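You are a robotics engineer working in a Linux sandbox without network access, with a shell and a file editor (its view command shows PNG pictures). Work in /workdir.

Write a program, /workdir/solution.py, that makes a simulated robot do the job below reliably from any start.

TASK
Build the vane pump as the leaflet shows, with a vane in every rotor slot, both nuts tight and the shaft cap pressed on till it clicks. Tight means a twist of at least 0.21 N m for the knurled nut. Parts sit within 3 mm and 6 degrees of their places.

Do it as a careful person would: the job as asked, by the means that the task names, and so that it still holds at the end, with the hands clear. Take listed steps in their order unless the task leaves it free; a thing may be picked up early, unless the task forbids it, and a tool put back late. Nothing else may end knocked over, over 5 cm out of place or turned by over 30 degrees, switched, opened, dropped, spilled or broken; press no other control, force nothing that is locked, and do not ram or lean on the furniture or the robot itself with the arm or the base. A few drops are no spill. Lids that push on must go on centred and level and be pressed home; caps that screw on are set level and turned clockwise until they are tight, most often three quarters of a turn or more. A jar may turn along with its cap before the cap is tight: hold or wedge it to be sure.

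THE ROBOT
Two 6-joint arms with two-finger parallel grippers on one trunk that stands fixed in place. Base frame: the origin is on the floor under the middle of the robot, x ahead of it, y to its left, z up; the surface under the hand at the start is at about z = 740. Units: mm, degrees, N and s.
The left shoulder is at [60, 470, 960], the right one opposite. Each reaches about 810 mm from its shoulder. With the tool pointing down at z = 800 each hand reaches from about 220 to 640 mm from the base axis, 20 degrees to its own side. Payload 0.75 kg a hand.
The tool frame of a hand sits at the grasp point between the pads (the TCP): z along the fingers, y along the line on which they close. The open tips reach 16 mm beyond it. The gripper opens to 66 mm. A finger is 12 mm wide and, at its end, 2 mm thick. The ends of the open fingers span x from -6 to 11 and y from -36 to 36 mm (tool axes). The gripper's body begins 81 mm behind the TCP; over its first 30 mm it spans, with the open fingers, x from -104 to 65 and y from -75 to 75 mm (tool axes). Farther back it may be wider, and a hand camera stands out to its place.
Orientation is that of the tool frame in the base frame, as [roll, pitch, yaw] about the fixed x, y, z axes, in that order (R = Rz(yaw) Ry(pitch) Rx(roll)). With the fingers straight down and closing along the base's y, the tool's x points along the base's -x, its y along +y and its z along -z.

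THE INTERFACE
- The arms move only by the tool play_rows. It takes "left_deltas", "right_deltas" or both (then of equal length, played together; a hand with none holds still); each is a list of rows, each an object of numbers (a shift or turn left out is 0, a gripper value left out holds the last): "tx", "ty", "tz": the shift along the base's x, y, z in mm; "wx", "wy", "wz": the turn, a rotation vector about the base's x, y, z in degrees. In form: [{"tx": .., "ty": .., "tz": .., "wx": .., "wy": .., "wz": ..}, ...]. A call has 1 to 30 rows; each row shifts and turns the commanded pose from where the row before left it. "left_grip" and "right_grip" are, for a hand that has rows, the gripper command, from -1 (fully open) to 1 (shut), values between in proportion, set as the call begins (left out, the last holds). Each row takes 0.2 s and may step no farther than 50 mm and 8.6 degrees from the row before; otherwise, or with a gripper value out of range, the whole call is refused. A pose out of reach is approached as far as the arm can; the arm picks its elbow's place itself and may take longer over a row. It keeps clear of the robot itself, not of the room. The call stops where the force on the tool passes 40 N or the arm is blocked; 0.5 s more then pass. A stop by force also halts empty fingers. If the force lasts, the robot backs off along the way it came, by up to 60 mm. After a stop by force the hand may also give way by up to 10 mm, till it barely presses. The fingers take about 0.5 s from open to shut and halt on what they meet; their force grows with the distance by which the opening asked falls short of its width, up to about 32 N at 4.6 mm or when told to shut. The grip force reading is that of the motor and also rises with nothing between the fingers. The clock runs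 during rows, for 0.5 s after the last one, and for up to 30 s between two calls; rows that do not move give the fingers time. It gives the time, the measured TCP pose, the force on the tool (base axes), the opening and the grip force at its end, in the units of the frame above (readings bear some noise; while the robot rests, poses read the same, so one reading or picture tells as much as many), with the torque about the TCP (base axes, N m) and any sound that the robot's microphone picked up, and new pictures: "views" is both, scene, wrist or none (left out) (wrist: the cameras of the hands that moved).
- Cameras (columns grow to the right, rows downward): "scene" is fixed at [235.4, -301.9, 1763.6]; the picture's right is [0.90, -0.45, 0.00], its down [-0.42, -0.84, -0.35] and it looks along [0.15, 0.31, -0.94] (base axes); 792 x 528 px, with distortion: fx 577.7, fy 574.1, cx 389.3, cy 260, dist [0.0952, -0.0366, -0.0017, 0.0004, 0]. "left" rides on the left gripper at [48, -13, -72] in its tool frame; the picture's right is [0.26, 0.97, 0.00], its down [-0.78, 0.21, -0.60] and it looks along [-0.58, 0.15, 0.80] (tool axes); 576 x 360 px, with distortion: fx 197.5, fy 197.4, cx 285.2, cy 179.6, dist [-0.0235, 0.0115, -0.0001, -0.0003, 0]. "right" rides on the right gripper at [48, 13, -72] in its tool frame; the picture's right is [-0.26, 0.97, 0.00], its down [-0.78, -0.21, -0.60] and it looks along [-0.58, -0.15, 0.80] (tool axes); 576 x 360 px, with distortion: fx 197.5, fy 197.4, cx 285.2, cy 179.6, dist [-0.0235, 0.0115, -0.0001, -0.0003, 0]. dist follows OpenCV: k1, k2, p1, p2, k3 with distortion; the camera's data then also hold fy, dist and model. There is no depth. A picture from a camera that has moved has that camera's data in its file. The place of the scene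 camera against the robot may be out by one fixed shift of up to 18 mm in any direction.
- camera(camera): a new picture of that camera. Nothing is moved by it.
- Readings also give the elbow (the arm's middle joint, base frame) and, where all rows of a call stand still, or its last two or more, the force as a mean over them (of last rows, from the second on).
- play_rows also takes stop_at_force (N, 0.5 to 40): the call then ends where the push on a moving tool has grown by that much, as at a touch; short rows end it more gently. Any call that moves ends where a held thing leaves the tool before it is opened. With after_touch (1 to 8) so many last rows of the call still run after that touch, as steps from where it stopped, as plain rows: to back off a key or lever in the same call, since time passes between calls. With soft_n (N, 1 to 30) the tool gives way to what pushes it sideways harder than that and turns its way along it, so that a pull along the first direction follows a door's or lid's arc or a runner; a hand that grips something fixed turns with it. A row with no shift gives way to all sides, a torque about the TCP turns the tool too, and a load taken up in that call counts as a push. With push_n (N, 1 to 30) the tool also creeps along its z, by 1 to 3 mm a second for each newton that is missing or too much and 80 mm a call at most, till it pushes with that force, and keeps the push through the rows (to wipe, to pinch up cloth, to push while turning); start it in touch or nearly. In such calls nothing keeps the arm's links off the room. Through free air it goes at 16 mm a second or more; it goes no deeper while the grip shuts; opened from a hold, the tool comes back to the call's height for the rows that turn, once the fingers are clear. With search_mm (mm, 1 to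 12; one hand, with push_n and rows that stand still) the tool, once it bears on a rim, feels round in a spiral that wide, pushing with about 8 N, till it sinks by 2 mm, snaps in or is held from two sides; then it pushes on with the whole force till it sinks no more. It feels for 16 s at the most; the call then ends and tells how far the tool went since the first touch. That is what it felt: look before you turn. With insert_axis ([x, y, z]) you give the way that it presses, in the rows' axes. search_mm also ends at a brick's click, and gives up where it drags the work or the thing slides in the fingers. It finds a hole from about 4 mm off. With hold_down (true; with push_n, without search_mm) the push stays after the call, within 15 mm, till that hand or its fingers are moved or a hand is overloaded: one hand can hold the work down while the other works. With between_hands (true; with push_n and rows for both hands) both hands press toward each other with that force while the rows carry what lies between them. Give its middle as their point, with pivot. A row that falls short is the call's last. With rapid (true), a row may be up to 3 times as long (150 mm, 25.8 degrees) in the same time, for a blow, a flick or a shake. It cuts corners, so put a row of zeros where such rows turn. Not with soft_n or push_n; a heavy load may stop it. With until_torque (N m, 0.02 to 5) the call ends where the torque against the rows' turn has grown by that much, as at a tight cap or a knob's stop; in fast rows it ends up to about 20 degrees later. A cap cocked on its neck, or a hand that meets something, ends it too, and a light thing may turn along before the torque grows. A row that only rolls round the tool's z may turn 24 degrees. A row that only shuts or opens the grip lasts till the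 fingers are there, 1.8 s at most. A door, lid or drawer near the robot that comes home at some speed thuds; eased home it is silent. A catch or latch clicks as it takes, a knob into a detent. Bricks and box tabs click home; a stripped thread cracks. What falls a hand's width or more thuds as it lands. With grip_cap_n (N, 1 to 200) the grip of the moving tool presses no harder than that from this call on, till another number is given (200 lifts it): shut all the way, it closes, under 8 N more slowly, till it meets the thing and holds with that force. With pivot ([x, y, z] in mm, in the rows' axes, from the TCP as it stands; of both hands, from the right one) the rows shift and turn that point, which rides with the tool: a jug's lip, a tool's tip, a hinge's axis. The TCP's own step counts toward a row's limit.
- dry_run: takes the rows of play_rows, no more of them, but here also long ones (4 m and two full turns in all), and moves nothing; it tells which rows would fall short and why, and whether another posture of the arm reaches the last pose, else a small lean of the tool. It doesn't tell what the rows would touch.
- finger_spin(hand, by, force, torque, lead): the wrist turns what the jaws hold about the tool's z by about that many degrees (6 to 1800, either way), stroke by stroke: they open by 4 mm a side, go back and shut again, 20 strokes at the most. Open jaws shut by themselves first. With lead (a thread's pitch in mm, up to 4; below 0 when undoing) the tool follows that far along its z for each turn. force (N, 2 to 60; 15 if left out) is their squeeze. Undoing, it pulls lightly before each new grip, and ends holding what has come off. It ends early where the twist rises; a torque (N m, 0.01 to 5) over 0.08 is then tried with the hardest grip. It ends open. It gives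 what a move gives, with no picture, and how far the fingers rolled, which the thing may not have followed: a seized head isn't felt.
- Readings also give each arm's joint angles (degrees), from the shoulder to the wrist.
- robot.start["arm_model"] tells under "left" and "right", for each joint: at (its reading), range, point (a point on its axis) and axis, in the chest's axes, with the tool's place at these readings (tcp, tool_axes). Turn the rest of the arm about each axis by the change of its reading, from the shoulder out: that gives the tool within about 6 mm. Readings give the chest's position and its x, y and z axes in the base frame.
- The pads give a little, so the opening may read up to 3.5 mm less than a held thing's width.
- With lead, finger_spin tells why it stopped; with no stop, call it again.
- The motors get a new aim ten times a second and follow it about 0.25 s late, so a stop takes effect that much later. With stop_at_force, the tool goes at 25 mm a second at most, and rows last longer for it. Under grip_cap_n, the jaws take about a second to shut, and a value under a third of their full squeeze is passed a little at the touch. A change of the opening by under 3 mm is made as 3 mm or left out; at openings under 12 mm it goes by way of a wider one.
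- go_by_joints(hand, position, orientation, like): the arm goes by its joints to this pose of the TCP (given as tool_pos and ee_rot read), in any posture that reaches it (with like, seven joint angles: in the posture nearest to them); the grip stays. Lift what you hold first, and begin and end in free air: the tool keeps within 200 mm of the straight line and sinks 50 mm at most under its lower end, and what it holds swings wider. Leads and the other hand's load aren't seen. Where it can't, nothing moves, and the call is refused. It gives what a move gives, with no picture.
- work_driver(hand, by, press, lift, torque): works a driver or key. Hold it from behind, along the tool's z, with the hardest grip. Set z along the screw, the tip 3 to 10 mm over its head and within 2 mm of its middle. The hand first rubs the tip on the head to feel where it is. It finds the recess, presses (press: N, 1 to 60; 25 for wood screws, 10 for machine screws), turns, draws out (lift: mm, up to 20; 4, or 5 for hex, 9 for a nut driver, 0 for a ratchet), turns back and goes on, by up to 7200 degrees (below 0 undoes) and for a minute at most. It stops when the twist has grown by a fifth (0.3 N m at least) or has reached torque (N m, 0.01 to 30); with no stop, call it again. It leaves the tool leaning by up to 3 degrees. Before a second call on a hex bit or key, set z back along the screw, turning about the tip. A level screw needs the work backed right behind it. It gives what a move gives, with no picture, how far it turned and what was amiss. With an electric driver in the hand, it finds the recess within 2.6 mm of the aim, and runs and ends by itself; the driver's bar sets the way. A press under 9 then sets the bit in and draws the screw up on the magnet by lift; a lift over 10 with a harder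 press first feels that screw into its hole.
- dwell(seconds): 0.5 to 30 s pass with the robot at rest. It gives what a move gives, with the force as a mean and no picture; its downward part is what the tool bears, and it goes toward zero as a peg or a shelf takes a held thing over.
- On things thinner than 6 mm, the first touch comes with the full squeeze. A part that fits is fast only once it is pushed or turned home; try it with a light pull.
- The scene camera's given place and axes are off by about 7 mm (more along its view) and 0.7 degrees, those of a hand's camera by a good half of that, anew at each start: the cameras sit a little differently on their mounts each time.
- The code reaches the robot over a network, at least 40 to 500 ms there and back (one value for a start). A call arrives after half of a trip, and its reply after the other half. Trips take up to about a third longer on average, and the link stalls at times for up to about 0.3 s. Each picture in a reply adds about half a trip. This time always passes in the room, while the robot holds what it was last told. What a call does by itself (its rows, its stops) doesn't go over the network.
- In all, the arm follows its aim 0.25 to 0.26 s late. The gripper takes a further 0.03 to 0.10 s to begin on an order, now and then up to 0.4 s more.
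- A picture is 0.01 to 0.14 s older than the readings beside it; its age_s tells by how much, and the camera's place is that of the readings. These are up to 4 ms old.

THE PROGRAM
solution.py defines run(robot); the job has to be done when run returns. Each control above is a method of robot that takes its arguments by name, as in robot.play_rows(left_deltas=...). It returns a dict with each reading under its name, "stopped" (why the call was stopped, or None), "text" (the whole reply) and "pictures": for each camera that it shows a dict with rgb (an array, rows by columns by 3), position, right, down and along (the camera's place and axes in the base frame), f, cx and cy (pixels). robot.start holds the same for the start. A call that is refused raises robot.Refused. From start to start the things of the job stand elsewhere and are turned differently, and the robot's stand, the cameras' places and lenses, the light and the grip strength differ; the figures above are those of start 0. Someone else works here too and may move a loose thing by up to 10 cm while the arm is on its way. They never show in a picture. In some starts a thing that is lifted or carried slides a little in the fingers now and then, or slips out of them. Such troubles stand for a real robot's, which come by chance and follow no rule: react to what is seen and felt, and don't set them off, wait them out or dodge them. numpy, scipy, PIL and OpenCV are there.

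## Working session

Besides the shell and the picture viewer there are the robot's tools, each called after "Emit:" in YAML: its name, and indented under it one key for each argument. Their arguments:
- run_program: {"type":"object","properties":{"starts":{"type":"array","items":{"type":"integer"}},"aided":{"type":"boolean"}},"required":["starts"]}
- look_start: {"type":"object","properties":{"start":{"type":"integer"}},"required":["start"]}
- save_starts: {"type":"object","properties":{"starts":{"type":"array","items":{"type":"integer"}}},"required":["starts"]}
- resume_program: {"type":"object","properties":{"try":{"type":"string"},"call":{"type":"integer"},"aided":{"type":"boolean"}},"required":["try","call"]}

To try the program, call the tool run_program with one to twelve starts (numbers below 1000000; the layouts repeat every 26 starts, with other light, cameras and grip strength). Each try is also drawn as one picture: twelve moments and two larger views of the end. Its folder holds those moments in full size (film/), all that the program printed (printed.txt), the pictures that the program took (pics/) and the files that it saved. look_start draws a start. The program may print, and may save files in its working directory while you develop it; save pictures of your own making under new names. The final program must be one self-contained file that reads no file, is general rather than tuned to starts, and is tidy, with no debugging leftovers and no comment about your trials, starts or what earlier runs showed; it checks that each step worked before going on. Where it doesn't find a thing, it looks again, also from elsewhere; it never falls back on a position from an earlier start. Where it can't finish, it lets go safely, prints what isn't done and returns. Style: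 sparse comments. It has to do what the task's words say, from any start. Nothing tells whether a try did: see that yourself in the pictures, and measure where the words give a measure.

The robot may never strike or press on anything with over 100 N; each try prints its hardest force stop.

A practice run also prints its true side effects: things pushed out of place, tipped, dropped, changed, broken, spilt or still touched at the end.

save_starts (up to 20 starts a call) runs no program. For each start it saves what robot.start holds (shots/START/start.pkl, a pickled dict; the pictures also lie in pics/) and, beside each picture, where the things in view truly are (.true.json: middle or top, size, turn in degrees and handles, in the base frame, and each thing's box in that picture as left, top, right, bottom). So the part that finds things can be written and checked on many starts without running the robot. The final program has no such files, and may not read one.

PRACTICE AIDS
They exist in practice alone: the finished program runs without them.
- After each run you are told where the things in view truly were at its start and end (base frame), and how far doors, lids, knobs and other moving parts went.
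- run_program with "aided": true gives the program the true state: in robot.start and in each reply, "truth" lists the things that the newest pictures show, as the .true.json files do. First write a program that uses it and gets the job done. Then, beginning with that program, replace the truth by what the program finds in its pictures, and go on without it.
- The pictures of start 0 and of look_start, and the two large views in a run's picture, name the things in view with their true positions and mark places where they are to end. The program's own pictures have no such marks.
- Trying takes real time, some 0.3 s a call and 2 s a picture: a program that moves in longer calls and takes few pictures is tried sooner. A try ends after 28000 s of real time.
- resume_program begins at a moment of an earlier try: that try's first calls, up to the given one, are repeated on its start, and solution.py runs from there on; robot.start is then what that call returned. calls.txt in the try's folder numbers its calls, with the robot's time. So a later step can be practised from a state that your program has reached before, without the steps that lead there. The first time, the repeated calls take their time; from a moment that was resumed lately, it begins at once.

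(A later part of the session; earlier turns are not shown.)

```bash
cd /workdir && cat src/d_view.py src/e_kin.py
```

```text
# ---------------------------------------------------------------- pictures

class View:
    """One picture: its lens, its stated pose and its fields of edges and colours."""

    def __init__(self, picture, tones=(0, 255)):
        self.rgb = np.asarray(picture['rgb'])
        self.size = np.array(self.rgb.shape[1::-1])
        u, _, vt = np.linalg.svd(np.array([picture['right'], picture['down'], picture['along']], float).T)
        self.pose = frame(picture['position'], u @ vt)
        self.K = np.array([[picture['f'], 0, picture['cx']],
                           [0, picture.get('fy', picture['f']), picture['cy']], [0, 0, 1]], float)
        self.dist = np.array(picture.get('dist', np.zeros(5)), float)
        self.limit = (self.rays([(0, 0), self.size])[:, :2] ** 2).sum(1).max() * 1.1
        soft = cv2.GaussianBlur(np.sqrt(np.clip(self.rgb, *tones).astype(np.float32) + 10) * 16, (0, 0), 0.75)
        gx, gy = (cv2.Scharr(soft, -1, *d, scale=1 / 32) for d in ((1, 0), (0, 1)))
        self.energy = np.dstack([(gx * gx - gy * gy).sum(2), (2 * gx * gy).sum(2)])
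        strength = np.hypot(self.energy[..., 0], self.energy[..., 1])
        self.faint = max(2.6 * np.sqrt(np.median(strength[::3, ::3])), 3.0)
        self.field = self.energy / (strength + (1.5 * self.faint) ** 2)[..., None]
        self.colours = {}

    def likeness(self, colour):
        if colour not in self.colours:
            r, g, b = cv2.split(np.log(cv2.GaussianBlur(self.rgb.astype(np.float32), (0, 0), 0.7) + 4))
            off = sum(((c - m) / s) ** 2 for c, m, s in zip((r - g, b - g, g), *COLOURS[colour]))
            self.colours[colour] = 1 / (1 + (off / 4) ** 3)
        return self.colours[colour]

    def sample(self, image, C):
        uv = np.clip(self.pixels(C) + 0.5, 0, self.size - 1).astype(int)
        return image[uv[..., 1], uv[..., 0]]

    def ground_edges(self, C):
        """The field of edge directions in the axes of a grid of points C."""
        uv = self.pixels(C)
        e = self.sample(cv2.GaussianBlur(self.field, (0, 0), 1.0), C) * self.shows(C)[..., None]
        half = np.arctan2(e[..., 1], e[..., 0]) / 2
        nx, ny = ((np.gradient(uv, axis=k) * np.stack([np.cos(half), np.sin(half)], -1)).sum(-1) for k in (1, 0))
        out = np.dstack([nx * nx - ny * ny, 2 * nx * ny]) * (norm(e, axis=-1) / (nx * nx + ny * ny + 1e-9))[..., None]
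        return cv2.GaussianBlur(out.astype(np.float32), (0, 0), 0.7)

    def pixels(self, C):
        z = np.maximum(C[..., 2], 1e-3)
        x, y = C[..., 0] / z, C[..., 1] / z
        r = np.minimum(x * x + y * y, self.limit)
        k1, k2, p1, p2, k3 = self.dist
        g = 1 + r * (k1 + r * (k2 + r * k3))
        return np.stack([self.K[0, 0] * (x * g + 2 * p1 * x * y + p2 * (r + 2 * x * x)) + self.K[0, 2],
                         self.K[1, 1] * (y * g + p1 * (r + 2 * y * y) + 2 * p2 * x * y) + self.K[1, 2]], -1)

    def rays(self, uv):
        n = cv2.undistortPoints(np.array(uv, float).reshape(-1, 1, 2), self.K, self.dist)[:, 0]
        return np.c_[n, np.ones(len(n))]

    def shows(self, C):
        uv = self.pixels(C)
        return (C[..., 2] > 15) & (uv > 3).all(-1) & (uv < self.size - 4).all(-1)

    def normals(self, C, D):
        """Pixels of edge samples, the edges' normals there and the pixel length each stands for."""
        uv, ahead = self.pixels(np.stack([C, C + 0.05 * D]))
        t = (ahead - uv) * 20
        length = norm(t, axis=-1) + 1e-9
        return uv, t[..., ::-1] * (1, -1) / length[..., None], length * SPACING

    def edges_near(self, uv, n, spread):
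        """Offset along n of the likeliest edge near each pixel, and the trust in it."""
        reach = int(2.2 * spread + 2)
        d = np.arange(-reach, reach + 0.1, 0.5)
        at = (uv[:, None] + d[None, :, None] * n[:, None]).astype(np.float32)
        e = cv2.remap(self.energy, at[..., 0], at[..., 1], cv2.INTER_CUBIC)
        g = np.sqrt(np.maximum(e[..., 0] * (n[:, :1] ** 2 - n[:, 1:] ** 2) + e[..., 1] * 2 * n[:, :1] * n[:, 1:], 0))
        a, b, c = g[:, :-2], g[:, 1:-1], g[:, 2:]
        peak = (b >= a) & (b > c)
        offset = d[1:-1] + peak * 0.25 * (a - c) / np.minimum(a - 2 * b + c, -1e-6)
        trust = peak * b * b / (b * b + self.faint ** 2) * np.exp(-0.5 * (offset / spread) ** 2)
        pick = np.arange(len(uv)), (trust * (b + 3 * self.faint) ** 0.3).argmax(1)
        return offset[pick], trust[pick]


class Sight:
    """Edge samples P, D of a thing that should show in a view; M below is its pose in the camera."""

    def __init__(self, view, P, D, weight):
        self.view, self.P, self.D, self.weight = view, P, D, weight
        self.size = weight.sum()

    @classmethod
    def of(cls, view, shape, M, screens=(), most=300):
        """screens are solids, in the camera's frame, that may hide the shape."""
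        eye = inv(M)[:3, 3]
        P, D = shape.outline(eye)
        keep = view.shows(xf(M, P)) & ~hidden(shape.solids, eye, P)
        P, D = P[keep], D[keep]
        length = view.normals(xf(M, P), D @ M[:3, :3].T)[2]
        step = max(2.0, length.sum() / most)
        keep = np.diff(np.floor(np.cumsum(length) / step), prepend=0) > 0
        keep[keep] = ~hidden(screens, np.zeros(3), xf(M, P[keep]))
        return cls(view, P[keep], D[keep], np.clip(length[keep], step, max(step, 6.0)) / 4)

    def project(self, M):
        return self.view.normals(xf(M, self.P), self.D @ M[:3, :3].T)[:2]

    def score(self, M, spread=1.0):
        """Share of the edges that the picture bears out."""
        if len(self.P) < 4:
            return 0.0
        return np.average(self.view.edges_near(*self.project(M), spread)[1], weights=self.weight)

    def slopes(self, M, n):
        """How far each sample moves along n for a small shift and turn of the thing in its own axes."""
        C = xf(M, self.P)
        a = n * self.view.K[[0, 1], [0, 1]] / C[:, 2:]
        a = np.c_[a, -(a * C[:, :2]).sum(1) / C[:, 2]] @ M[:3, :3]
        return np.c_[a, np.cross(self.P, a) * DEG]

    def blur(self, M, cov):
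        """How many pixels the edges may be off, given the pose's covariance."""
        J = self.slopes(M, self.project(M)[1])
        return np.sqrt(np.percentile(((J @ cov) * J).sum(1), 80).clip(0))

    def terms(self, M, spread):
        uv, n = self.project(M)
        offset, trust = self.view.edges_near(uv, n, spread)
        J = self.slopes(M, n)
        w = trust * self.weight / (0.6 + 0.5 * spread ** 2)
        return J.T @ (J * w[:, None]), J.T @ (w * offset)

    def settle(self, M, prior, cov, spreads):
        """Pose near M that fits the edges best, drawn toward prior by its covariance."""
        for spread in spreads:
            H, g = self.terms(M, spread)
            M = M @ nudge(np.linalg.solve(np.eye(6) + cov @ H, cov @ g - local_delta(prior, M)))
        return M

    def shifts(self, M, reach, count=3):
        """Poses like M, shifted in the picture by up to reach, that lie best on its edges: (score, pose)."""
        uv, n = self.project(M)
        field = cv2.copyMakeBorder(self.view.field, reach, reach, reach, reach, cv2.BORDER_CONSTANT)
        windows = np.lib.stride_tricks.sliding_window_view(field, (2 * reach + 1,) * 2, axis=(0, 1))
        u, v = np.clip(uv.round(), 0, self.view.size - 1).astype(int).T
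        direction = np.c_[n[:, 0] ** 2 - n[:, 1] ** 2, 2 * n[:, 0] * n[:, 1]] * (self.weight / self.size)[:, None]
        total = cv2.GaussianBlur(np.tensordot(direction.astype(np.float32), windows[v, u], 2), (0, 0), 0.9)
        v, u = np.nonzero(total >= cv2.dilate(total, np.ones((5, 5))))
        found, middle = [], uv.mean(0)
        for i in np.argsort(-total[v, u])[:count]:
            a, b = (r / norm(r) for r in self.view.rays([middle, middle + (u[i] - reach, v[i] - reach)]))
            found.append((total[v[i], u[i]], frame(R=turn(np.cross(a, b) / DEG)) @ M))
        return found

    def search(self, prior, cov, tries=4):
        """The pose within the prior's covariance that the picture bears out best, and its score."""
        blur, starts = self.blur(prior, cov), [prior]
        information = np.linalg.inv(cov + np.eye(6) * 1e-3)

        def surprise(M):
            d = local_delta(prior, M)
            return d @ information @ d

        if blur > 1.6:
            J = self.slopes(prior, self.project(prior)[1])
            n = self.project(prior)[1]
            J -= n @ np.linalg.lstsq(n, J, rcond=1e-3)[0]
            root = np.linalg.cholesky(cov + np.eye(6) * 1e-6)
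            _, warp, modes = np.linalg.svd(J @ root / np.sqrt(len(J)), full_matrices=False)
            steps = [np.linspace(-2.2, 2.2, 2 * min(int(w / 1.3), most) + 1) if w > 1.3 else [0]
                     for w, most in zip(warp, (3, 1))]
            found = []
            for a in itertools.product(*steps):
                for value, M in self.shifts(prior @ nudge(root @ modes[:2].T @ a), int(min(3 * blur + 2, 45))):
                    found.append((value - 0.004 * np.dot(a, a), M))
            starts += [M for _, M in sorted(found, key=lambda f: -f[0])[:tries]]
        wide = min(max(blur, 1.3), 3.0)
        poses = [self.settle(M, prior, cov, (wide, wide, 0.5 * wide + 0.6, 1.3, 1.1)) for M in starts]
        scores = [self.score(M) - surprise(M) * min(0.006, 0.25 / self.size) for M in poses]
        return poses[int(np.argmax(scores))], max(scores)


# ---------------------------------------------------------------- the arms' kinematics

SIDES = {'left': 1, 'right': -1}
LOWEST = np.array([-120, -70, 25, -170, 12, -170.0])
HIGHEST = np.array([120, 68.5, 170, 170, 122, 170.0])
CRANK, BONE, WRIST = 59.55, 300.0, 199.8
FLANGE = ry(90)
HEAVY, STALL = 940.0, 980.0


def shoulder(hand):
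    return np.array([60, 470.0 * SIDES[hand], 960])


def chain(hand, q):
    """The tool's pose, and each joint's axis and a point on it."""
    s = -SIDES[hand]
    R1 = rz(s * q[0]) @ ry(q[1])
    R3 = R1 @ ry(q[2] - 90)
    R4 = R3 @ rx(s * q[3])
    R6 = R4 @ ry(q[4]) @ rx(s * q[5])
    top = shoulder(hand)
    elbow = top + R1 @ (CRANK, 0, BONE)
    wrist = elbow + R3[:, 0] * BONE
    axes = np.array([s * UP, R1[:, 1], R1[:, 1], s * R3[:, 0], R4[:, 1], s * R6[:, 0]])
    return frame(wrist + R6[:, 0] * WRIST, R6 @ FLANGE), axes, np.array([top, top, elbow, wrist, wrist, wrist])


def forward(hand, q):
    return chain(hand, q)[0]


def jacobian(hand, q, point):
    """Shift of a point that rides with the tool, and the tool's turn, per degree of each joint."""
    _, axes, points = chain(hand, q)
    return np.vstack([np.cross(axes, point - points).T * DEG, axes.T])


def inverse(hand, M):
    """Joint angles for one tool pose or a stack of them, with the wrist bent down; NaN out of reach."""
    s = -SIDES[hand]
    w = M[..., :3, 3] - M[..., :3, 2] * WRIST - shoulder(hand)
    d, upper, crank = norm(w, axis=-1), np.hypot(CRANK, BONE), np.arctan2(CRANK, BONE)
    with np.errstate(invalid='ignore'):
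        q2 = np.pi + crank - np.arccos((upper ** 2 + BONE ** 2 - d * d) / (2 * BONE * upper))
        q1 = (np.arctan2(np.hypot(w[..., 0], w[..., 1]), w[..., 2]) - crank
              - np.arccos((upper ** 2 + d * d - BONE ** 2) / (2 * upper * d)))
    q0, pitch = np.arctan2(w[..., 1], w[..., 0]), q1 + q2 - np.pi / 2
    x = np.stack([np.cos(q0) * np.cos(pitch), np.sin(q0) * np.cos(pitch), -np.sin(pitch)], -1)
    y = np.stack([-np.sin(q0), np.cos(q0), 0 * q0], -1)
    W = np.stack([x, y, np.cross(x, y)], -2) @ M[..., :3, :3] @ FLANGE.T
    return np.stack([s * q0, q1, q2, s * np.arctan2(W[..., 1, 0], -W[..., 2, 0]), np.arccos(np.clip(W[..., 0, 0], -1, 1)),
                     s * np.arctan2(W[..., 0, 1], W[..., 0, 2])], -1) / DEG


def burden(hand, M, weight):
    """The moment on the shoulder, as a lever, at tool poses M. Past HEAVY it lifts only slowly, past STALL not at all."""
    along = M[..., :2, 2]
    wrist = M[..., :2, 3] - WRIST * along - shoulder(hand)[:2]
    r = norm(wrist, axis=-1)
    return r + (0.28 + 0.105 * weight) * (r + WRIST * (along * wrist).sum(-1) / r)


def by_elbow(hand, M, lean):
    """Joint angles with the shoulder at lean that give the tool pose M but for a shift outward."""
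    w = M[:3, 3] - M[:3, 2] * WRIST - shoulder(hand)
    x, _, z = ry(lean) @ (CRANK, 0, BONE)
    r = x + np.sqrt(max(BONE ** 2 - (w[2] - z) ** 2, 0))
    return inverse(hand, shifted(M, np.r_[w[:2], 0] * (r / norm(w[:2]) - 1)))


def strain(q):
    """0 for an easy posture, rising toward the joints' ends, full stretch and a straight wrist; inf beyond."""
    with np.errstate(invalid='ignore'):
        room = np.minimum(q - LOWEST, HIGHEST - q)
        cost = (np.maximum(1 - room / (10, 8, 25, 25, 18, 15), 0) ** 2).sum(-1)
        return np.where((room >= 0).all(-1), cost, np.inf)
```

```bash
cd /workdir && cat src/f_world.py src/g_arm.py
```

```text
# ---------------------------------------------------------------- what is known, and how well

STATES = 204
FLOOR = np.diag([0.1, 0.1, 0.1, 0.15, 0.15, 0.15]) ** 2
JOINT_ERROR = np.array([0.8, 1.0, 1.0, 2.0, 2.0, 2.5])
JOINT_PLAY = np.array([0.25, 0.35, 0.35, 0.7, 0.7, 0.7])


class Node:
    """A pose under a parent; its error has six entries in the world's covariance."""

    def __init__(self, world, parent=None, M=np.eye(4), sigma=np.zeros(6)):
        self.world, self.index = world, world.claim(self)
        self.put(parent, M, sigma)

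    def put(self, parent, M, sigma):
        self.parent, self.M = parent, M
        self.world.P[self.index] = self.world.P[:, self.index] = 0
        self.doubt(sigma)

    def doubt(self, sigma):
        sigma = np.asarray(sigma, float)
        self.world.P[self.index, self.index] += sigma if sigma.ndim == 2 else np.diag(sigma ** 2)

    def pose(self):
        return self.parent.pose() @ self.M if self.parent else self.M

    def slope(self):
        J = self.parent.slope() if self.parent else np.zeros((6, STATES))
        J[:, self.index] += adjoint(self.pose())
        return J

    def correct(self, dx):
        self.M = self.M @ nudge(dx[self.index])


class Hand:
    """A tool frame: the joints as read, plus a lasting error and a play that changes as they move."""

    def __init__(self, world, name):
        self.world, self.name, self.parent = world, name, None
        self.index, self.play_index = world.claim(self), world.claim()
        self.q, self.offset, self.play = None, np.zeros(6), np.zeros(6)
        self.opening = OPEN
        world.P[self.index, self.index] = np.diag(JOINT_ERROR ** 2)
        world.P[self.play_index, self.play_index] = np.diag(JOINT_PLAY ** 2)
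        self.camera = Node(world, self, CAMERA[name], (2.5, 3.2, 5.5, 0.35, 0.35, 0.35))

    def read(self, q, opening):
        if self.q is not None:
            step = np.abs(q - self.q)
            self.forget(np.where(step > 0.05, step, 0).clip(0, 1.5) / 40 + norm(step) / 70)
        self.q, self.opening = q, opening

    def forget(self, amount):
        keep, P, i = np.exp(-amount * np.ones(6)), self.world.P, self.play_index
        self.play *= keep
        P[i] *= keep[:, None]
        P[:, i] *= keep
        P[i, i] += np.diag(JOINT_PLAY ** 2 * (1 - keep ** 2))

    def loosen(self):
        self.world.P[self.play_index, self.play_index] += np.diag(1.5 * JOINT_PLAY) ** 2

    def error(self):
        return self.offset + self.play

    def joints(self):
        return self.q + self.error()

    def pose(self):
        return forward(self.name, self.joints())

    def slope(self):
        J = np.zeros((6, STATES))
        J[:, self.index] = J[:, self.play_index] = jacobian(self.name, self.joints(), np.zeros(3))
        return J

    def correct(self, dx):
        self.offset += dx[self.index]
        self.play += dx[self.play_index]

    def shape(self):
        return hand_shape(round(self.opening))


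class Thing(Node):
    def __init__(self, world, kind):
        super().__init__(world)
        self.kind, self.known, self.seen, self.fell = kind, False, False, False
        self.score = self.size = 0.0
        world.things.append(self)

    def put(self, parent, M, sigma):
        super().put(parent, M, sigma)
        self.known = self.seen = True

    def root(self):
        return self.parent.root() if isinstance(self.parent, Thing) else self

    def middle(self):
        return xf(self.pose(), self.kind.middle)

    def oriented(self):
        """Whether a turn about the vertical shows on it."""
        return bool(self.kind.period) or abs(self.pose()[2, 2]) < 0.7

    def unsettle(self, across, height, tilt, yaw):
        self.doubt(lying_doubt(self.pose(), across, height, tilt, yaw * self.oriented()))

    def solids(self, M=np.eye(4)):
        M = M @ self.pose()
        return [s.at(M) for s in self.kind.shape.solids]


class World:
    """Poses of hands, cameras and things, kept in one Kalman filter that is fed with edges."""

    def __init__(self):
        self.P, self.nodes, self.used, self.things = np.zeros((STATES, STATES)), [], 0, []
        self.hands = {name: Hand(self, name) for name in SIDES}
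        self.scene = Node(self)

    def claim(self, node=None):
        self.nodes += [node] if node else []
        self.used += 6
        return slice(self.used - 6, self.used)

    def known(self):
        return [t for t in self.things if t.known]

    def correct(self, dx):
        for node in self.nodes:
            node.correct(dx)

    def relative(self, camera, node):
        """The node's pose in the camera's frame, and its slope by the state in the node's own axes."""
        pose = node.pose()
        return inv(camera.pose()) @ pose, adjoint(inv(pose)) @ (node.slope() - camera.slope())

    def screens(self, camera):
        """Solids in the camera's frame, by their owner."""
        back = inv(camera.pose())
        out = {t: t.solids(back) for t in self.known()}
        for hand in self.hands.values():
            solids, M = hand.shape().solids, back @ hand.pose()
            out[hand] = [s.at(M, 0.9) for s in solids[:4]] if camera.parent is hand else [s.at(M, 1.5) for s in solids]
        return out

    def solids_but(self, camera, *kinds):
        return [s for owner, solids in self.screens(camera).items() if getattr(owner, 'kind', None) not in kinds for s in solids]

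    def sights(self, view, camera, things):
        screens, back = self.screens(camera), inv(camera.pose())
        out = {}
        for t in things:
            M = back @ t.pose()
            if view.shows(xf(M, t.kind.shape.skin[::3])).any():
                sight = Sight.of(view, t.kind.shape, M, [s for o, solids in screens.items() if o is not t for s in solids])
                if len(sight.P) >= 4:
                    out[t] = sight
        return out

    def absorb(self, camera, lead, M, sights):
        """Takes in the edges of the sights, starting with lead at pose M in the camera."""
        now, A = self.relative(camera, lead)
        total = self.P @ A.T @ np.linalg.solve(A @ self.P @ A.T + FLOOR * 0.1, local_delta(now, M))
        self.correct(total)
        sights = sights()
        if not sights:
            self.correct(-total)
            return sights
        for spread in (1.6, 1.3, 1.0, 1.0):
            rows, pulls = [], []
            for node, sight in sights.items():
                M, A = self.relative(camera, node)
                H, g = sight.terms(M, spread)
                soften = np.linalg.inv(np.eye(6) + H @ FLOOR)
                rows.append((A, soften @ H @ A))
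                pulls.append(soften @ g)
            A, HA = (np.vstack(part) for part in zip(*rows))
            gain = np.linalg.solve(np.eye(len(A)) + A @ self.P @ HA.T, A @ self.P).T
            dx = gain @ (np.concatenate(pulls) + HA @ total) - total
            self.correct(dx)
            total += dx
        self.P -= gain @ HA @ self.P
        self.P = (self.P + self.P.T) / 2
        return sights

    def match(self, view, camera, group):
        """Where a view has a group of things that lie firmly together: (the first one's pose, score), or None."""
        sights, lead = self.sights(view, camera, group), group[0]
        if sum(s.size for s in sights.values()) < 7:
            return None
        M, A = self.relative(camera, lead)
        inner = {t: inv(lead.pose()) @ t.pose() for t in sights}
        whole = Sight(view, np.vstack([xf(inner[t], s.P) for t, s in sights.items()]),
                      np.vstack([s.D @ inner[t][:3, :3].T for t, s in sights.items()]),
                      np.concatenate([s.weight for s in sights.values()]))
        return whole.search(M, A @ self.P @ A.T + FLOOR)

    def accept(self, view, camera, group, M):
        for t, sight in self.absorb(camera, group[0], M, lambda: self.sights(view, camera, group)).items():
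            score = sight.score(self.relative(camera, t)[0])
            t.score = (t.score * t.size + score * sight.size) / (t.size + sight.size)
            t.size += sight.size

    def observe(self, view, camera, group, least, widen=None):
        """Fits a group to a view. If it fits poorly, widen makes room for a fit that has to be clearly better."""
        found = self.match(view, camera, group)
        if found and widen and found[1] < least + 0.15:
            before = self.P.copy()
            widen()
            wider = self.match(view, camera, group)
            if wider and wider[1] > max(found[1], least + 0.03) + 0.12:
                found = wider
            else:
                self.P[:] = before
        if found and found[1] > least:
            self.accept(view, camera, group, found[0])
        return bool(found) and found[1] > least

    def group(self, lead):
        return [lead] + [t for t in self.known() if t is not lead and t.root() is lead]

    def calibrate(self, picture, hand):
        """Finds where a hand's camera sits from the outline of its fingers."""
        view, shape = View(picture, (62, 110)), hand_shape(round(hand.opening, 1))
        view.faint = 5.0
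        M, A = self.relative(hand.camera, hand)
        keep = view.shows(xf(M, shape.P))
        sight = Sight(view, shape.P[keep], shape.D[keep], np.ones(keep.sum()))
        cov = A @ self.P @ A.T
        wide = min(max(2 * sight.blur(M, cov), 2), 14)
        poses = [sight.settle(M, M, cov, np.geomspace(spread, 1.2, 14)) for spread in (wide, wide / 2)]
        M = max(poses + [sight.search(M, cov)[0]], key=sight.score)
        if sight.score(M) < 0.68:
            return False
        self.absorb(hand.camera, hand, M, lambda: {hand: sight})
        return True

    def candidates(self, view, camera, kind, rest, area, count):
        """Poses, turned about the vertical from rest, where the picture has the kind's colour: (value, pose)."""
        spots, skin = xf(rest, kind.spots), xf(rest, kind.shape.skin)
        level = spots[:, 2].min() if kind is LEAFLET else spots[:, 2].mean()
        spots = spots[np.abs(spots[:, 2] - level) < 30, :2]
        step = float(np.clip(kind.radius / 14, 1.5, 5))
        pad = norm(skin[:, :2], axis=1).max() + 14
        x, y = np.meshgrid(np.arange(area[0] - pad, area[1] + pad, step), np.arange(area[2] - pad, area[3] + pad, step))
        points, eye = np.stack([x, y, 0 * x + level], -1), camera.pose()[:3, 3]
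        C = xf(inv(camera.pose()), points)
        like = np.where(view.shows(C), view.sample(view.likeness(kind.colour), C), 0.25).astype(np.float32)
        lit = like > 0.3
        behind = C[lit] * (eye[2] - TABLE) / (eye[2] - level)
        like[lit] *= 1 - 0.6 * hidden(self.solids_but(camera, BOARD, TRAY), np.zeros(3), behind)
        like = cv2.GaussianBlur(like, (0, 0), 1.0)
        ground = view.ground_edges(xf(inv(camera.pose()), points)) if kind is BRONZE else None
        rim = np.array([(skin[np.argmax(skin @ d)] + 11 * d)[:2] for d in FACES[:16]])
        if kind is LEAFLET:
            rim = np.r_[spots - (22, 0), [(4, -222), (4, 222)] * 2]
        period = kind.period if tilt_of(rest) < 10 or tilt_of(rest) > 170 else 360
        yaws = np.arange(-30, 31, 5) if kind is LEAFLET else np.arange(0, period, 10 if kind.radius > 80 else 15) - 180
        best, best_yaw, n = np.full(like.shape, -1, np.float32), np.zeros(like.shape), int(pad / step) + 4
        for yaw in yaws if len(yaws) else [0]:
            kernel = np.zeros((2 * n + 1,) * 2, np.float32)
            for P, weight in ((spots, 1), (rim, -0.7)):
                u, v = (P @ rz(yaw)[:2, :2].T / step + n + 0.5).astype(int).T
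                np.add.at(kernel, (v, u), weight / len(P))
            value = cv2.filter2D(like, -1, kernel)
            if kind is BRONZE:
                value = 0.4 * value + outline_match(ground, xf(flat(yaw=yaw), kind.shape.P), kind.shape.D @ rz(yaw).T, step, n)
            best_yaw[value > best] = yaw
            best = np.maximum(best, value)
        inside = (x > area[0]) & (x < area[1]) & (y > area[2]) & (y < area[3])
        v, u = np.nonzero((best >= cv2.dilate(best, np.ones((9, 9)))) & inside & (best > 0.16))
        return [(best[v[i], u[i]], flat(x[v[i], u[i]], y[v[i], u[i]], 0, best_yaw[v[i], u[i]]) @ rest)
                for i in np.argsort(-best[v, u])[:count]]

    def find(self, view, camera, kind, rests, area, lean, likely, count=6):
        """Looks for a thing within area: a list of (score, pose, the level pose that it was sought from), the best first.

        rests are the ways it may lie, lean is the spread of its height and tilt, likely tells where it can be."""
        back, eye = inv(camera.pose()), camera.pose()[:3, 3]
        screens, found = self.solids_but(camera, BOARD), []
        for rest in rests:
            places = [(value, pose) for value, pose in self.candidates(view, camera, kind, rest, area, count) if likely(pose)]
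            if kind in PLATES:
                places += [(value, pose @ flat(yaw=yaw)) for value, pose in places[:2] for yaw in (45, 90, 135)]
            for value, pose in places:
                ray = (pose[:3, 3] - eye) / (pose[2, 3] - eye[2])
                J = adjoint(frame(-pose[:3, 3])) @ camera.slope()
                unsure = np.diag(J @ self.P @ J.T)
                cov = np.diag([3.5, 3.5, 0, lean[1], lean[1], 6 if kind.period or abs(rest[2, 2]) < 0.7 else 0]) ** 2
                cov[:3, :3] += np.outer(ray, ray) * (lean[0] ** 2 + unsure[2])
                cov[3:5, 3:5] += np.diag(unsure[3:5])
                back_turn = adjoint(frame(R=pose[:3, :3].T))
                cov, M = back_turn @ cov @ back_turn.T, back @ pose
                sight = Sight.of(view, kind.shape, M, screens, 160)
                if len(sight.P) < 6:
                    continue
                prior, M = M, sight.search(M, cov)[0]
                sight = Sight.of(view, kind.shape, M, screens)
                if len(sight.P) < 6:
                    continue
                M = sight.settle(M, prior, cov, (1.5, 1.2, 1.0))
                share = min(sight.size / max(Sight.of(view, kind.shape, M, (), 100).size, 1) * 1.4, 1)
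                score = sight.score(M) * np.sqrt(colour_score(view, kind, M, screens) * share * min(value + 0.45, 1))
                found.append((score, camera.pose() @ M, pose))
        return sorted(found, key=lambda f: -f[0])

    def enter(self, view, camera, thing, found, lean):
        """Enters a thing where find saw it."""
        _, pose, level = found
        spin = heading((pose[:3, :3] @ level[:3, :3].T)[:, 0])
        level = frame((*pose[:2, 3], level[2, 3]), rz(spin) @ level[:3, :3])
        thing.put(None, level, np.zeros(6))
        thing.unsettle(30, *lean, 15)
        self.accept(view, camera, [thing], inv(camera.pose()) @ pose)


def colour_score(view, kind, M, screens):
    C = xf(M, kind.spots)
    C = C[view.shows(C) & ~hidden(screens, np.zeros(3), C)]
    return view.sample(view.likeness(kind.colour), C).mean() if len(C) >= 0.25 * len(kind.spots) else 0.0


def fit_shots(kind, pose, shots):
    """Fits a thing, from about pose, to shots (view, the room's pose in its camera, screens): evidence, score, pose."""
    about = adjoint(frame(kind.middle))
    cov, slack = (about @ np.diag([mm] * 3 + [deg] * 3) ** 2 @ about.T for mm, deg in ((9, 14), (1.3, 1)))
    marks = []
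    for view, back, screens in shots * 2:
        sight = Sight.of(view, kind.shape, back @ pose, screens)
        if len(sight.P) < 6:
            return 0.0, 0.0, pose
        M, score = sight.search(back @ pose, cov)
        pose, cov = inv(back) @ M, np.linalg.inv(np.linalg.inv(cov) + 0.5 * sight.terms(M, 1.0)[0]) + slack
        marks.append((score * min(colour_score(view, kind, M, screens) + 0.4, 1), sight.size))
    scores, sizes = np.array(marks[len(shots):]).T
    return (scores - 0.4) @ sizes, scores.min(), pose


def outline_match(field, P, D, step, n):
    """How well the top edges of the samples P, D lie on a field of edge directions, for each shift."""
    top = P[:, 2] > P[:, 2].max() - 1
    kernel = np.zeros((2 * n + 1, 2 * n + 1, 2), np.float32)
    (u, v), (dx, dy) = (P[top, :2] / step + n + 0.5).astype(int).T, D[top, :2].T
    np.add.at(kernel, (v, u), np.c_[dy * dy - dx * dx, -2 * dx * dy] / top.sum())
    return 2 * sum(cv2.filter2D(field[..., k], -1, kernel[..., k]) for k in (0, 1))


def lying_doubt(pose, across, height, tilt, yaw):
    """Covariance in a pose's own axes from spreads in the room's axes."""
    A = adjoint(frame(R=pose[:3, :3].T))
    return A @ np.diag([across, across, height, tilt, tilt, yaw]) ** 2 @ A.T


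# ---------------------------------------------------------------- moving a soft arm

ROW_KEYS = ('tx', 'ty', 'tz', 'wx', 'wy', 'wz')
JOINT_PACE = np.array([3.6, 3.6, 4.5, 7.5, 6.5, 7.5])
GIVE = np.array([0.0, 0.22, 0.25, 2.0, 1.0, 0.0])


class Trouble(Exception):
    """A step did not work out."""


class Lost(Trouble):
    """A thing cannot be found."""


class Arm:
    """Aims each joint beyond its goal by its droop and its friction band, both learnt as it moves."""

    def __init__(self, cell, name):
        self.cell, self.name, self.hand = cell, name, cell.world.hands[name]
        self.command = self.aim = None
        self.load, self.hold, self.weight, self.asked, self.phase = None, None, 0.0, OPEN, 0.0
        self.lag = np.array([[0, -1.1, -0.43, 0, 0, 0], [0.08, 0.92, 0.45, 0.2, 0.2, 0.2], [0, 3.6, 0, 0, 0, 0]]).T
        self.lag_cov = np.array([np.diag(d) ** 2 for d in [(0.03, 0.03, 0), (0.3, 0.12, 1), (0.2, 0.1, 0)] + [(0.06, 0.06, 0)] * 3])

    def pose(self):
        return self.hand.pose()

    def take(self, reply):
        R = Rotation.from_euler('xyz', reply[self.name + '_ee_rot'], degrees=True).as_matrix()
        self.reading = frame(reply[self.name + '_tool_pos'], R)
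        q = inverse(self.name, self.reading)
        if np.isnan(q).any():
            q = np.array(reply[self.name + '_joint angles'], float)[[0, 1, 3, 4, 5, 6]]
        self.hand.read(q, reply[self.name + '_opening'])

    def jump(self, goal):
        """Goes to a pose by the robot's own planner, which also makes the commanded pose known."""
        q = inverse(self.name, goal)
        euler = Rotation.from_matrix(goal[:3, :3]).as_euler('xyz', degrees=True)
        reply = self.cell.take(self.cell.robot.go_by_joints(
            hand=self.name, position=goal[:3, 3].tolist(), orientation=euler.tolist(), like=np.insert(q, 2, 0).tolist()))
        self.command, self.aim = (self.reading, self.hand.q) if reply['stopped'] else (goal, q)

    def settle(self, *aims):
        """Makes the commanded pose known again; a stop, or a row that falls short, leaves it elsewhere than asked."""
        for aim in (*aims, self.hand.q + self.droop(self.hand.q), self.hand.q):
            try:
                return self.jump(forward(self.name, aim))
            except self.cell.robot.Refused:
                self.command, self.aim = self.reading, self.hand.q

    def stretch(self, q):
        return jacobian(self.name, q, xf(forward(self.name, q), (0, 0, -150)))[2, 1] / DEG / 1000 + 0.49

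    def droop(self, q, push=0.0):
        """Aim minus angle at which the joints rest while the tool presses down with push."""
        levers = jacobian(self.name, q, xf(forward(self.name, q), PINCH))[2] / DEG / 1000
        return self.lag[:, 0] + self.lag[:, 2] * self.stretch(q) + GIVE * levers * (0.6 * self.weight - push)

    def burden(self, q):
        return burden(self.name, forward(self.name, q), self.weight)

    def paced(self, path):
        """The path with more steps where the shoulder bears much."""
        out, at = [], self.hand.joints()
        for q in path:
            n = int((self.burden(q) > HEAVY) * max((at[1] - q[1]) / 0.2, (q[1] - at[1]) / 0.7)) + 1
            out += [at + (q - at) * (k + 1) / n for k in range(n)]
            at = q
        return np.array(out)

    def play(self, aims, **options):
        rows, at = [], self.command
        for aim in aims:
            goal = forward(self.name, aim)
            d = delta(at, goal)
            n = int(max(norm(d[:3]) / 49, norm(d[3:]) / 8.5)) + 1
            rows += [dict(zip(ROW_KEYS, (d / n).tolist()))] * n
            at = goal
        for i in range(0, len(rows), 30):
            reply = self.cell.take(self.cell.robot.play_rows(**{self.name + '_deltas': rows[i:i + 30]}, **options))
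            if reply['stopped'] or 'out of reach' in reply['text']:
                self.settle()
                return reply
        self.command, self.aim = at, aims[-1]
        return reply

    def follow(self, path, free=True, push=0.0, wait=0, **options):
        """Moves through true joint angles after wait rows; a move that meets nothing (free) teaches the lag."""
        start, band = self.hand.q, self.lag[:, 1]
        rest = start + self.droop(start, push)
        at, aim, way, run, aims = start, np.clip(self.aim, rest - band, rest + band), np.zeros(6), np.zeros(6), []
        for q in self.paced(path) - self.hand.error():
            moves = np.abs(q - at) > 0.03
            run = np.where(moves, np.abs(q - at) + run * (np.sign(q - at) == way), run)
            way = np.where(moves, np.sign(q - at), way)
            if not aims and np.abs(rest + way * band - aim)[moves].max(initial=0) > 0.3:
                aims.append(np.where(moves, rest + 0.8 * way * band, aim))
            aim, at = np.where(moves, q + self.droop(q, push) + way * band, aim), np.where(moves, q, at)
            aims.append(aim)
        reply = self.play([np.clip(self.aim, rest - band, rest + band)] * wait + aims, **options)
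        miss = at - self.hand.q
        self.lag_cov[1:3, 0, 0] += 0.0004 + (0.002 * norm((at - start)[:3])) ** 2
        way[1] *= way[1] > 0 or self.burden(at) < HEAVY
        if free and not reply['stopped'] and np.abs(miss).max() < 1.3:
            for j in np.flatnonzero((run * way ** 2 > 0.8) | ((self.hand.q - start) * way > 0.25)):
                H, P = np.array([1, way[j], self.stretch(at)]), self.lag_cov[j]
                gain = P @ H / (H @ P @ H + (0.12, 0.13, 0.22, 0.22, 0.22, 0.25)[j] ** 2)
                self.lag[j] += gain * miss[j]
                P -= np.outer(gain, H @ P)
            self.lag[:, 1] = self.lag[:, 1].clip(0, (0.5, 1.8, 0.9, 0.6, 0.6, 0.6))
        return reply

    def straight(self, goal, step=20.0):
        """Joint angles along the straight way to goal, or None where the arm can't follow it."""
        start = self.pose()
        d = delta(start, goal)
        n = int(max(norm(d[:3]) / step, norm(d[3:]) / 5)) + 1
        poses = np.array([moved(start, d * k / n) for k in range(n + 1)])
        path = inverse(self.name, poses)
        for k in np.flatnonzero(burden(self.name, poses[1:], self.weight) > STALL):
            if path[k + 1, 1] < path[k, 1]:
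                path[k + 1] = by_elbow(self.name, poses[k + 1], path[k, 1])
        with np.errstate(invalid='ignore'):
            fine = (path[1:] > LOWEST - (0, 0, 9, 3, 4, 3)).all() and (path[1:] < HIGHEST + 2).all()
        return path[1:] if fine and np.abs(np.diff(path, axis=0)).max() < 40 else None

    def line(self, goal, step=20.0, free=True, **options):
        path = self.straight(goal, step)
        if path is None:
            raise Trouble(f'the {self.name} hand cannot reach where it has to go')
        return self.follow(path, free, **options)

    def trim(self, goal, point=PINCH, across=0.6, height=1.5, tries=3, free=True):
        """Brings a point of the tool to where goal has it, with the lighter joints as far as they will do."""
        for _ in range(tries):
            pose, q = self.pose(), self.hand.joints()
            d = np.r_[xf(goal, point) - xf(pose, point), delta(pose, goal)[3:]]
            if norm(d[:2]) < across and abs(d[2]) < height and norm(d[3:]) < 1.5:
                return
            J = jacobian(self.name, q, xf(pose, point))
            weights = np.array([8, 8, 4 * across / height, 1, 1, 1])
            stalled = self.burden(q) > STALL and inverse(self.name, goal)[1] < q[1]
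            for joints in ([3, 4, 5], [2, 3, 4, 5], [0, 2, 3, 4, 5]):
                dq = np.zeros(6)
                A = J[:, joints] * weights[:, None]
                dq[joints] = np.linalg.solve(A.T @ A + np.eye(len(joints)) * 0.3, A.T @ (d * weights))
                left = d - J @ dq
                if (norm(left[:2]) < 0.5 * across and abs(left[2]) < 0.8 * height and norm(left[3:]) < 1.3
                        or stalled and 0 in joints):
                    self.follow([q + dq], free)
                    break
            else:
                self.line(goal, 6, free)

    def sway(self, start, goal, point, radius, twist=0.0, pace=0.7, push=0.0):
        """Creeps from start to goal while the light joints take a point of the tool round in small circles."""
        d = delta(start, goal)
        n = int(np.clip(norm(d[:3]) / pace, 5, 20))
        path = inverse(self.name, np.array([moved(start, d * min(k / n, 1)) for k in range(1, n + 2)]))
        if np.isnan(path).any():
            raise Trouble(f'the {self.name} hand cannot reach where it has to go')
        light, weights = [0, 3, 4, 5], np.array([1, 1, 0.1, 0.5, 0.5, 1.5])
        J = jacobian(self.name, path[0], xf(start, point))[:, light] * weights[:, None]
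        self.phase += 2.4
        for k, a in enumerate(self.phase + 1.25 * np.arange(n)):
            want = np.array([radius * np.cos(a), radius * np.sin(a), 0, 0, 0, twist * np.sin(0.6 * a)]) * weights
            path[k, light] += np.linalg.solve(J.T @ J + 0.05 * np.eye(4), J.T @ want)
        return self.follow(path, False, push)

    def relax(self):
        """Sets each aim where its joint neither pushes nor pulls."""
        return self.play([self.hand.q + self.droop(self.hand.q)])

    def fingers(self, opening):
        """The option that sends the fingers to an opening as a move begins."""
        self.asked = opening
        return {self.name + '_grip': float(np.clip(1 - opening / 33, -1, 1))}

    def grip(self, opening, rows=3):
        self.play([self.aim] * rows, **self.fingers(opening))
        return self.hand.opening

    def spans(self, width):
        return -3.8 < self.hand.opening - width < 2.5

    def take_up(self, thing, hold):
        """Notes that the shut fingers have squared the thing up and carry it."""
        M = inv(self.pose()) @ thing.pose()
        y = M[1, :3]
        if hold.curved:
            face = np.r_[y[:2] / norm(y[:2]), 0]
        else:
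            face = np.eye(3)[np.argmax(np.abs(y))] * np.sign(y[np.argmax(np.abs(y))])
        M = frame(PINCH, turn(np.cross(M[:3, :3] @ face, (0, 1, 0)) / DEG)) @ frame(-PINCH) @ M
        M[1, 3] -= xf(M, (hold.x * np.sign(xf(inv(M), PINCH)[0]) * hold.suits(UPRIGHT), 0, 0))[1]
        thing.put(self.hand, M, pinch_doubt(M, 1.0, 2.5))
        self.load, self.hold, self.weight = thing, hold, thing.kind.weight
        self.lag_cov[1:3, 0, 0] += (0.06 * self.weight) ** 2

    def drop(self):
        self.lag_cov[1:3, 0, 0] += (0.06 * self.weight) ** 2
        self.load, self.weight = None, 0.0


def pinch_doubt(M, slide, pivot):
    """Covariance of a thing, at M in the tool, that may slide and pivot between the pads."""
    A = adjoint(inv(M) @ frame(PINCH))
    return A @ np.diag([slide, 0.3 * slide, slide, 0.35 * pivot, pivot, 0.35 * pivot]) ** 2 @ A.T
```

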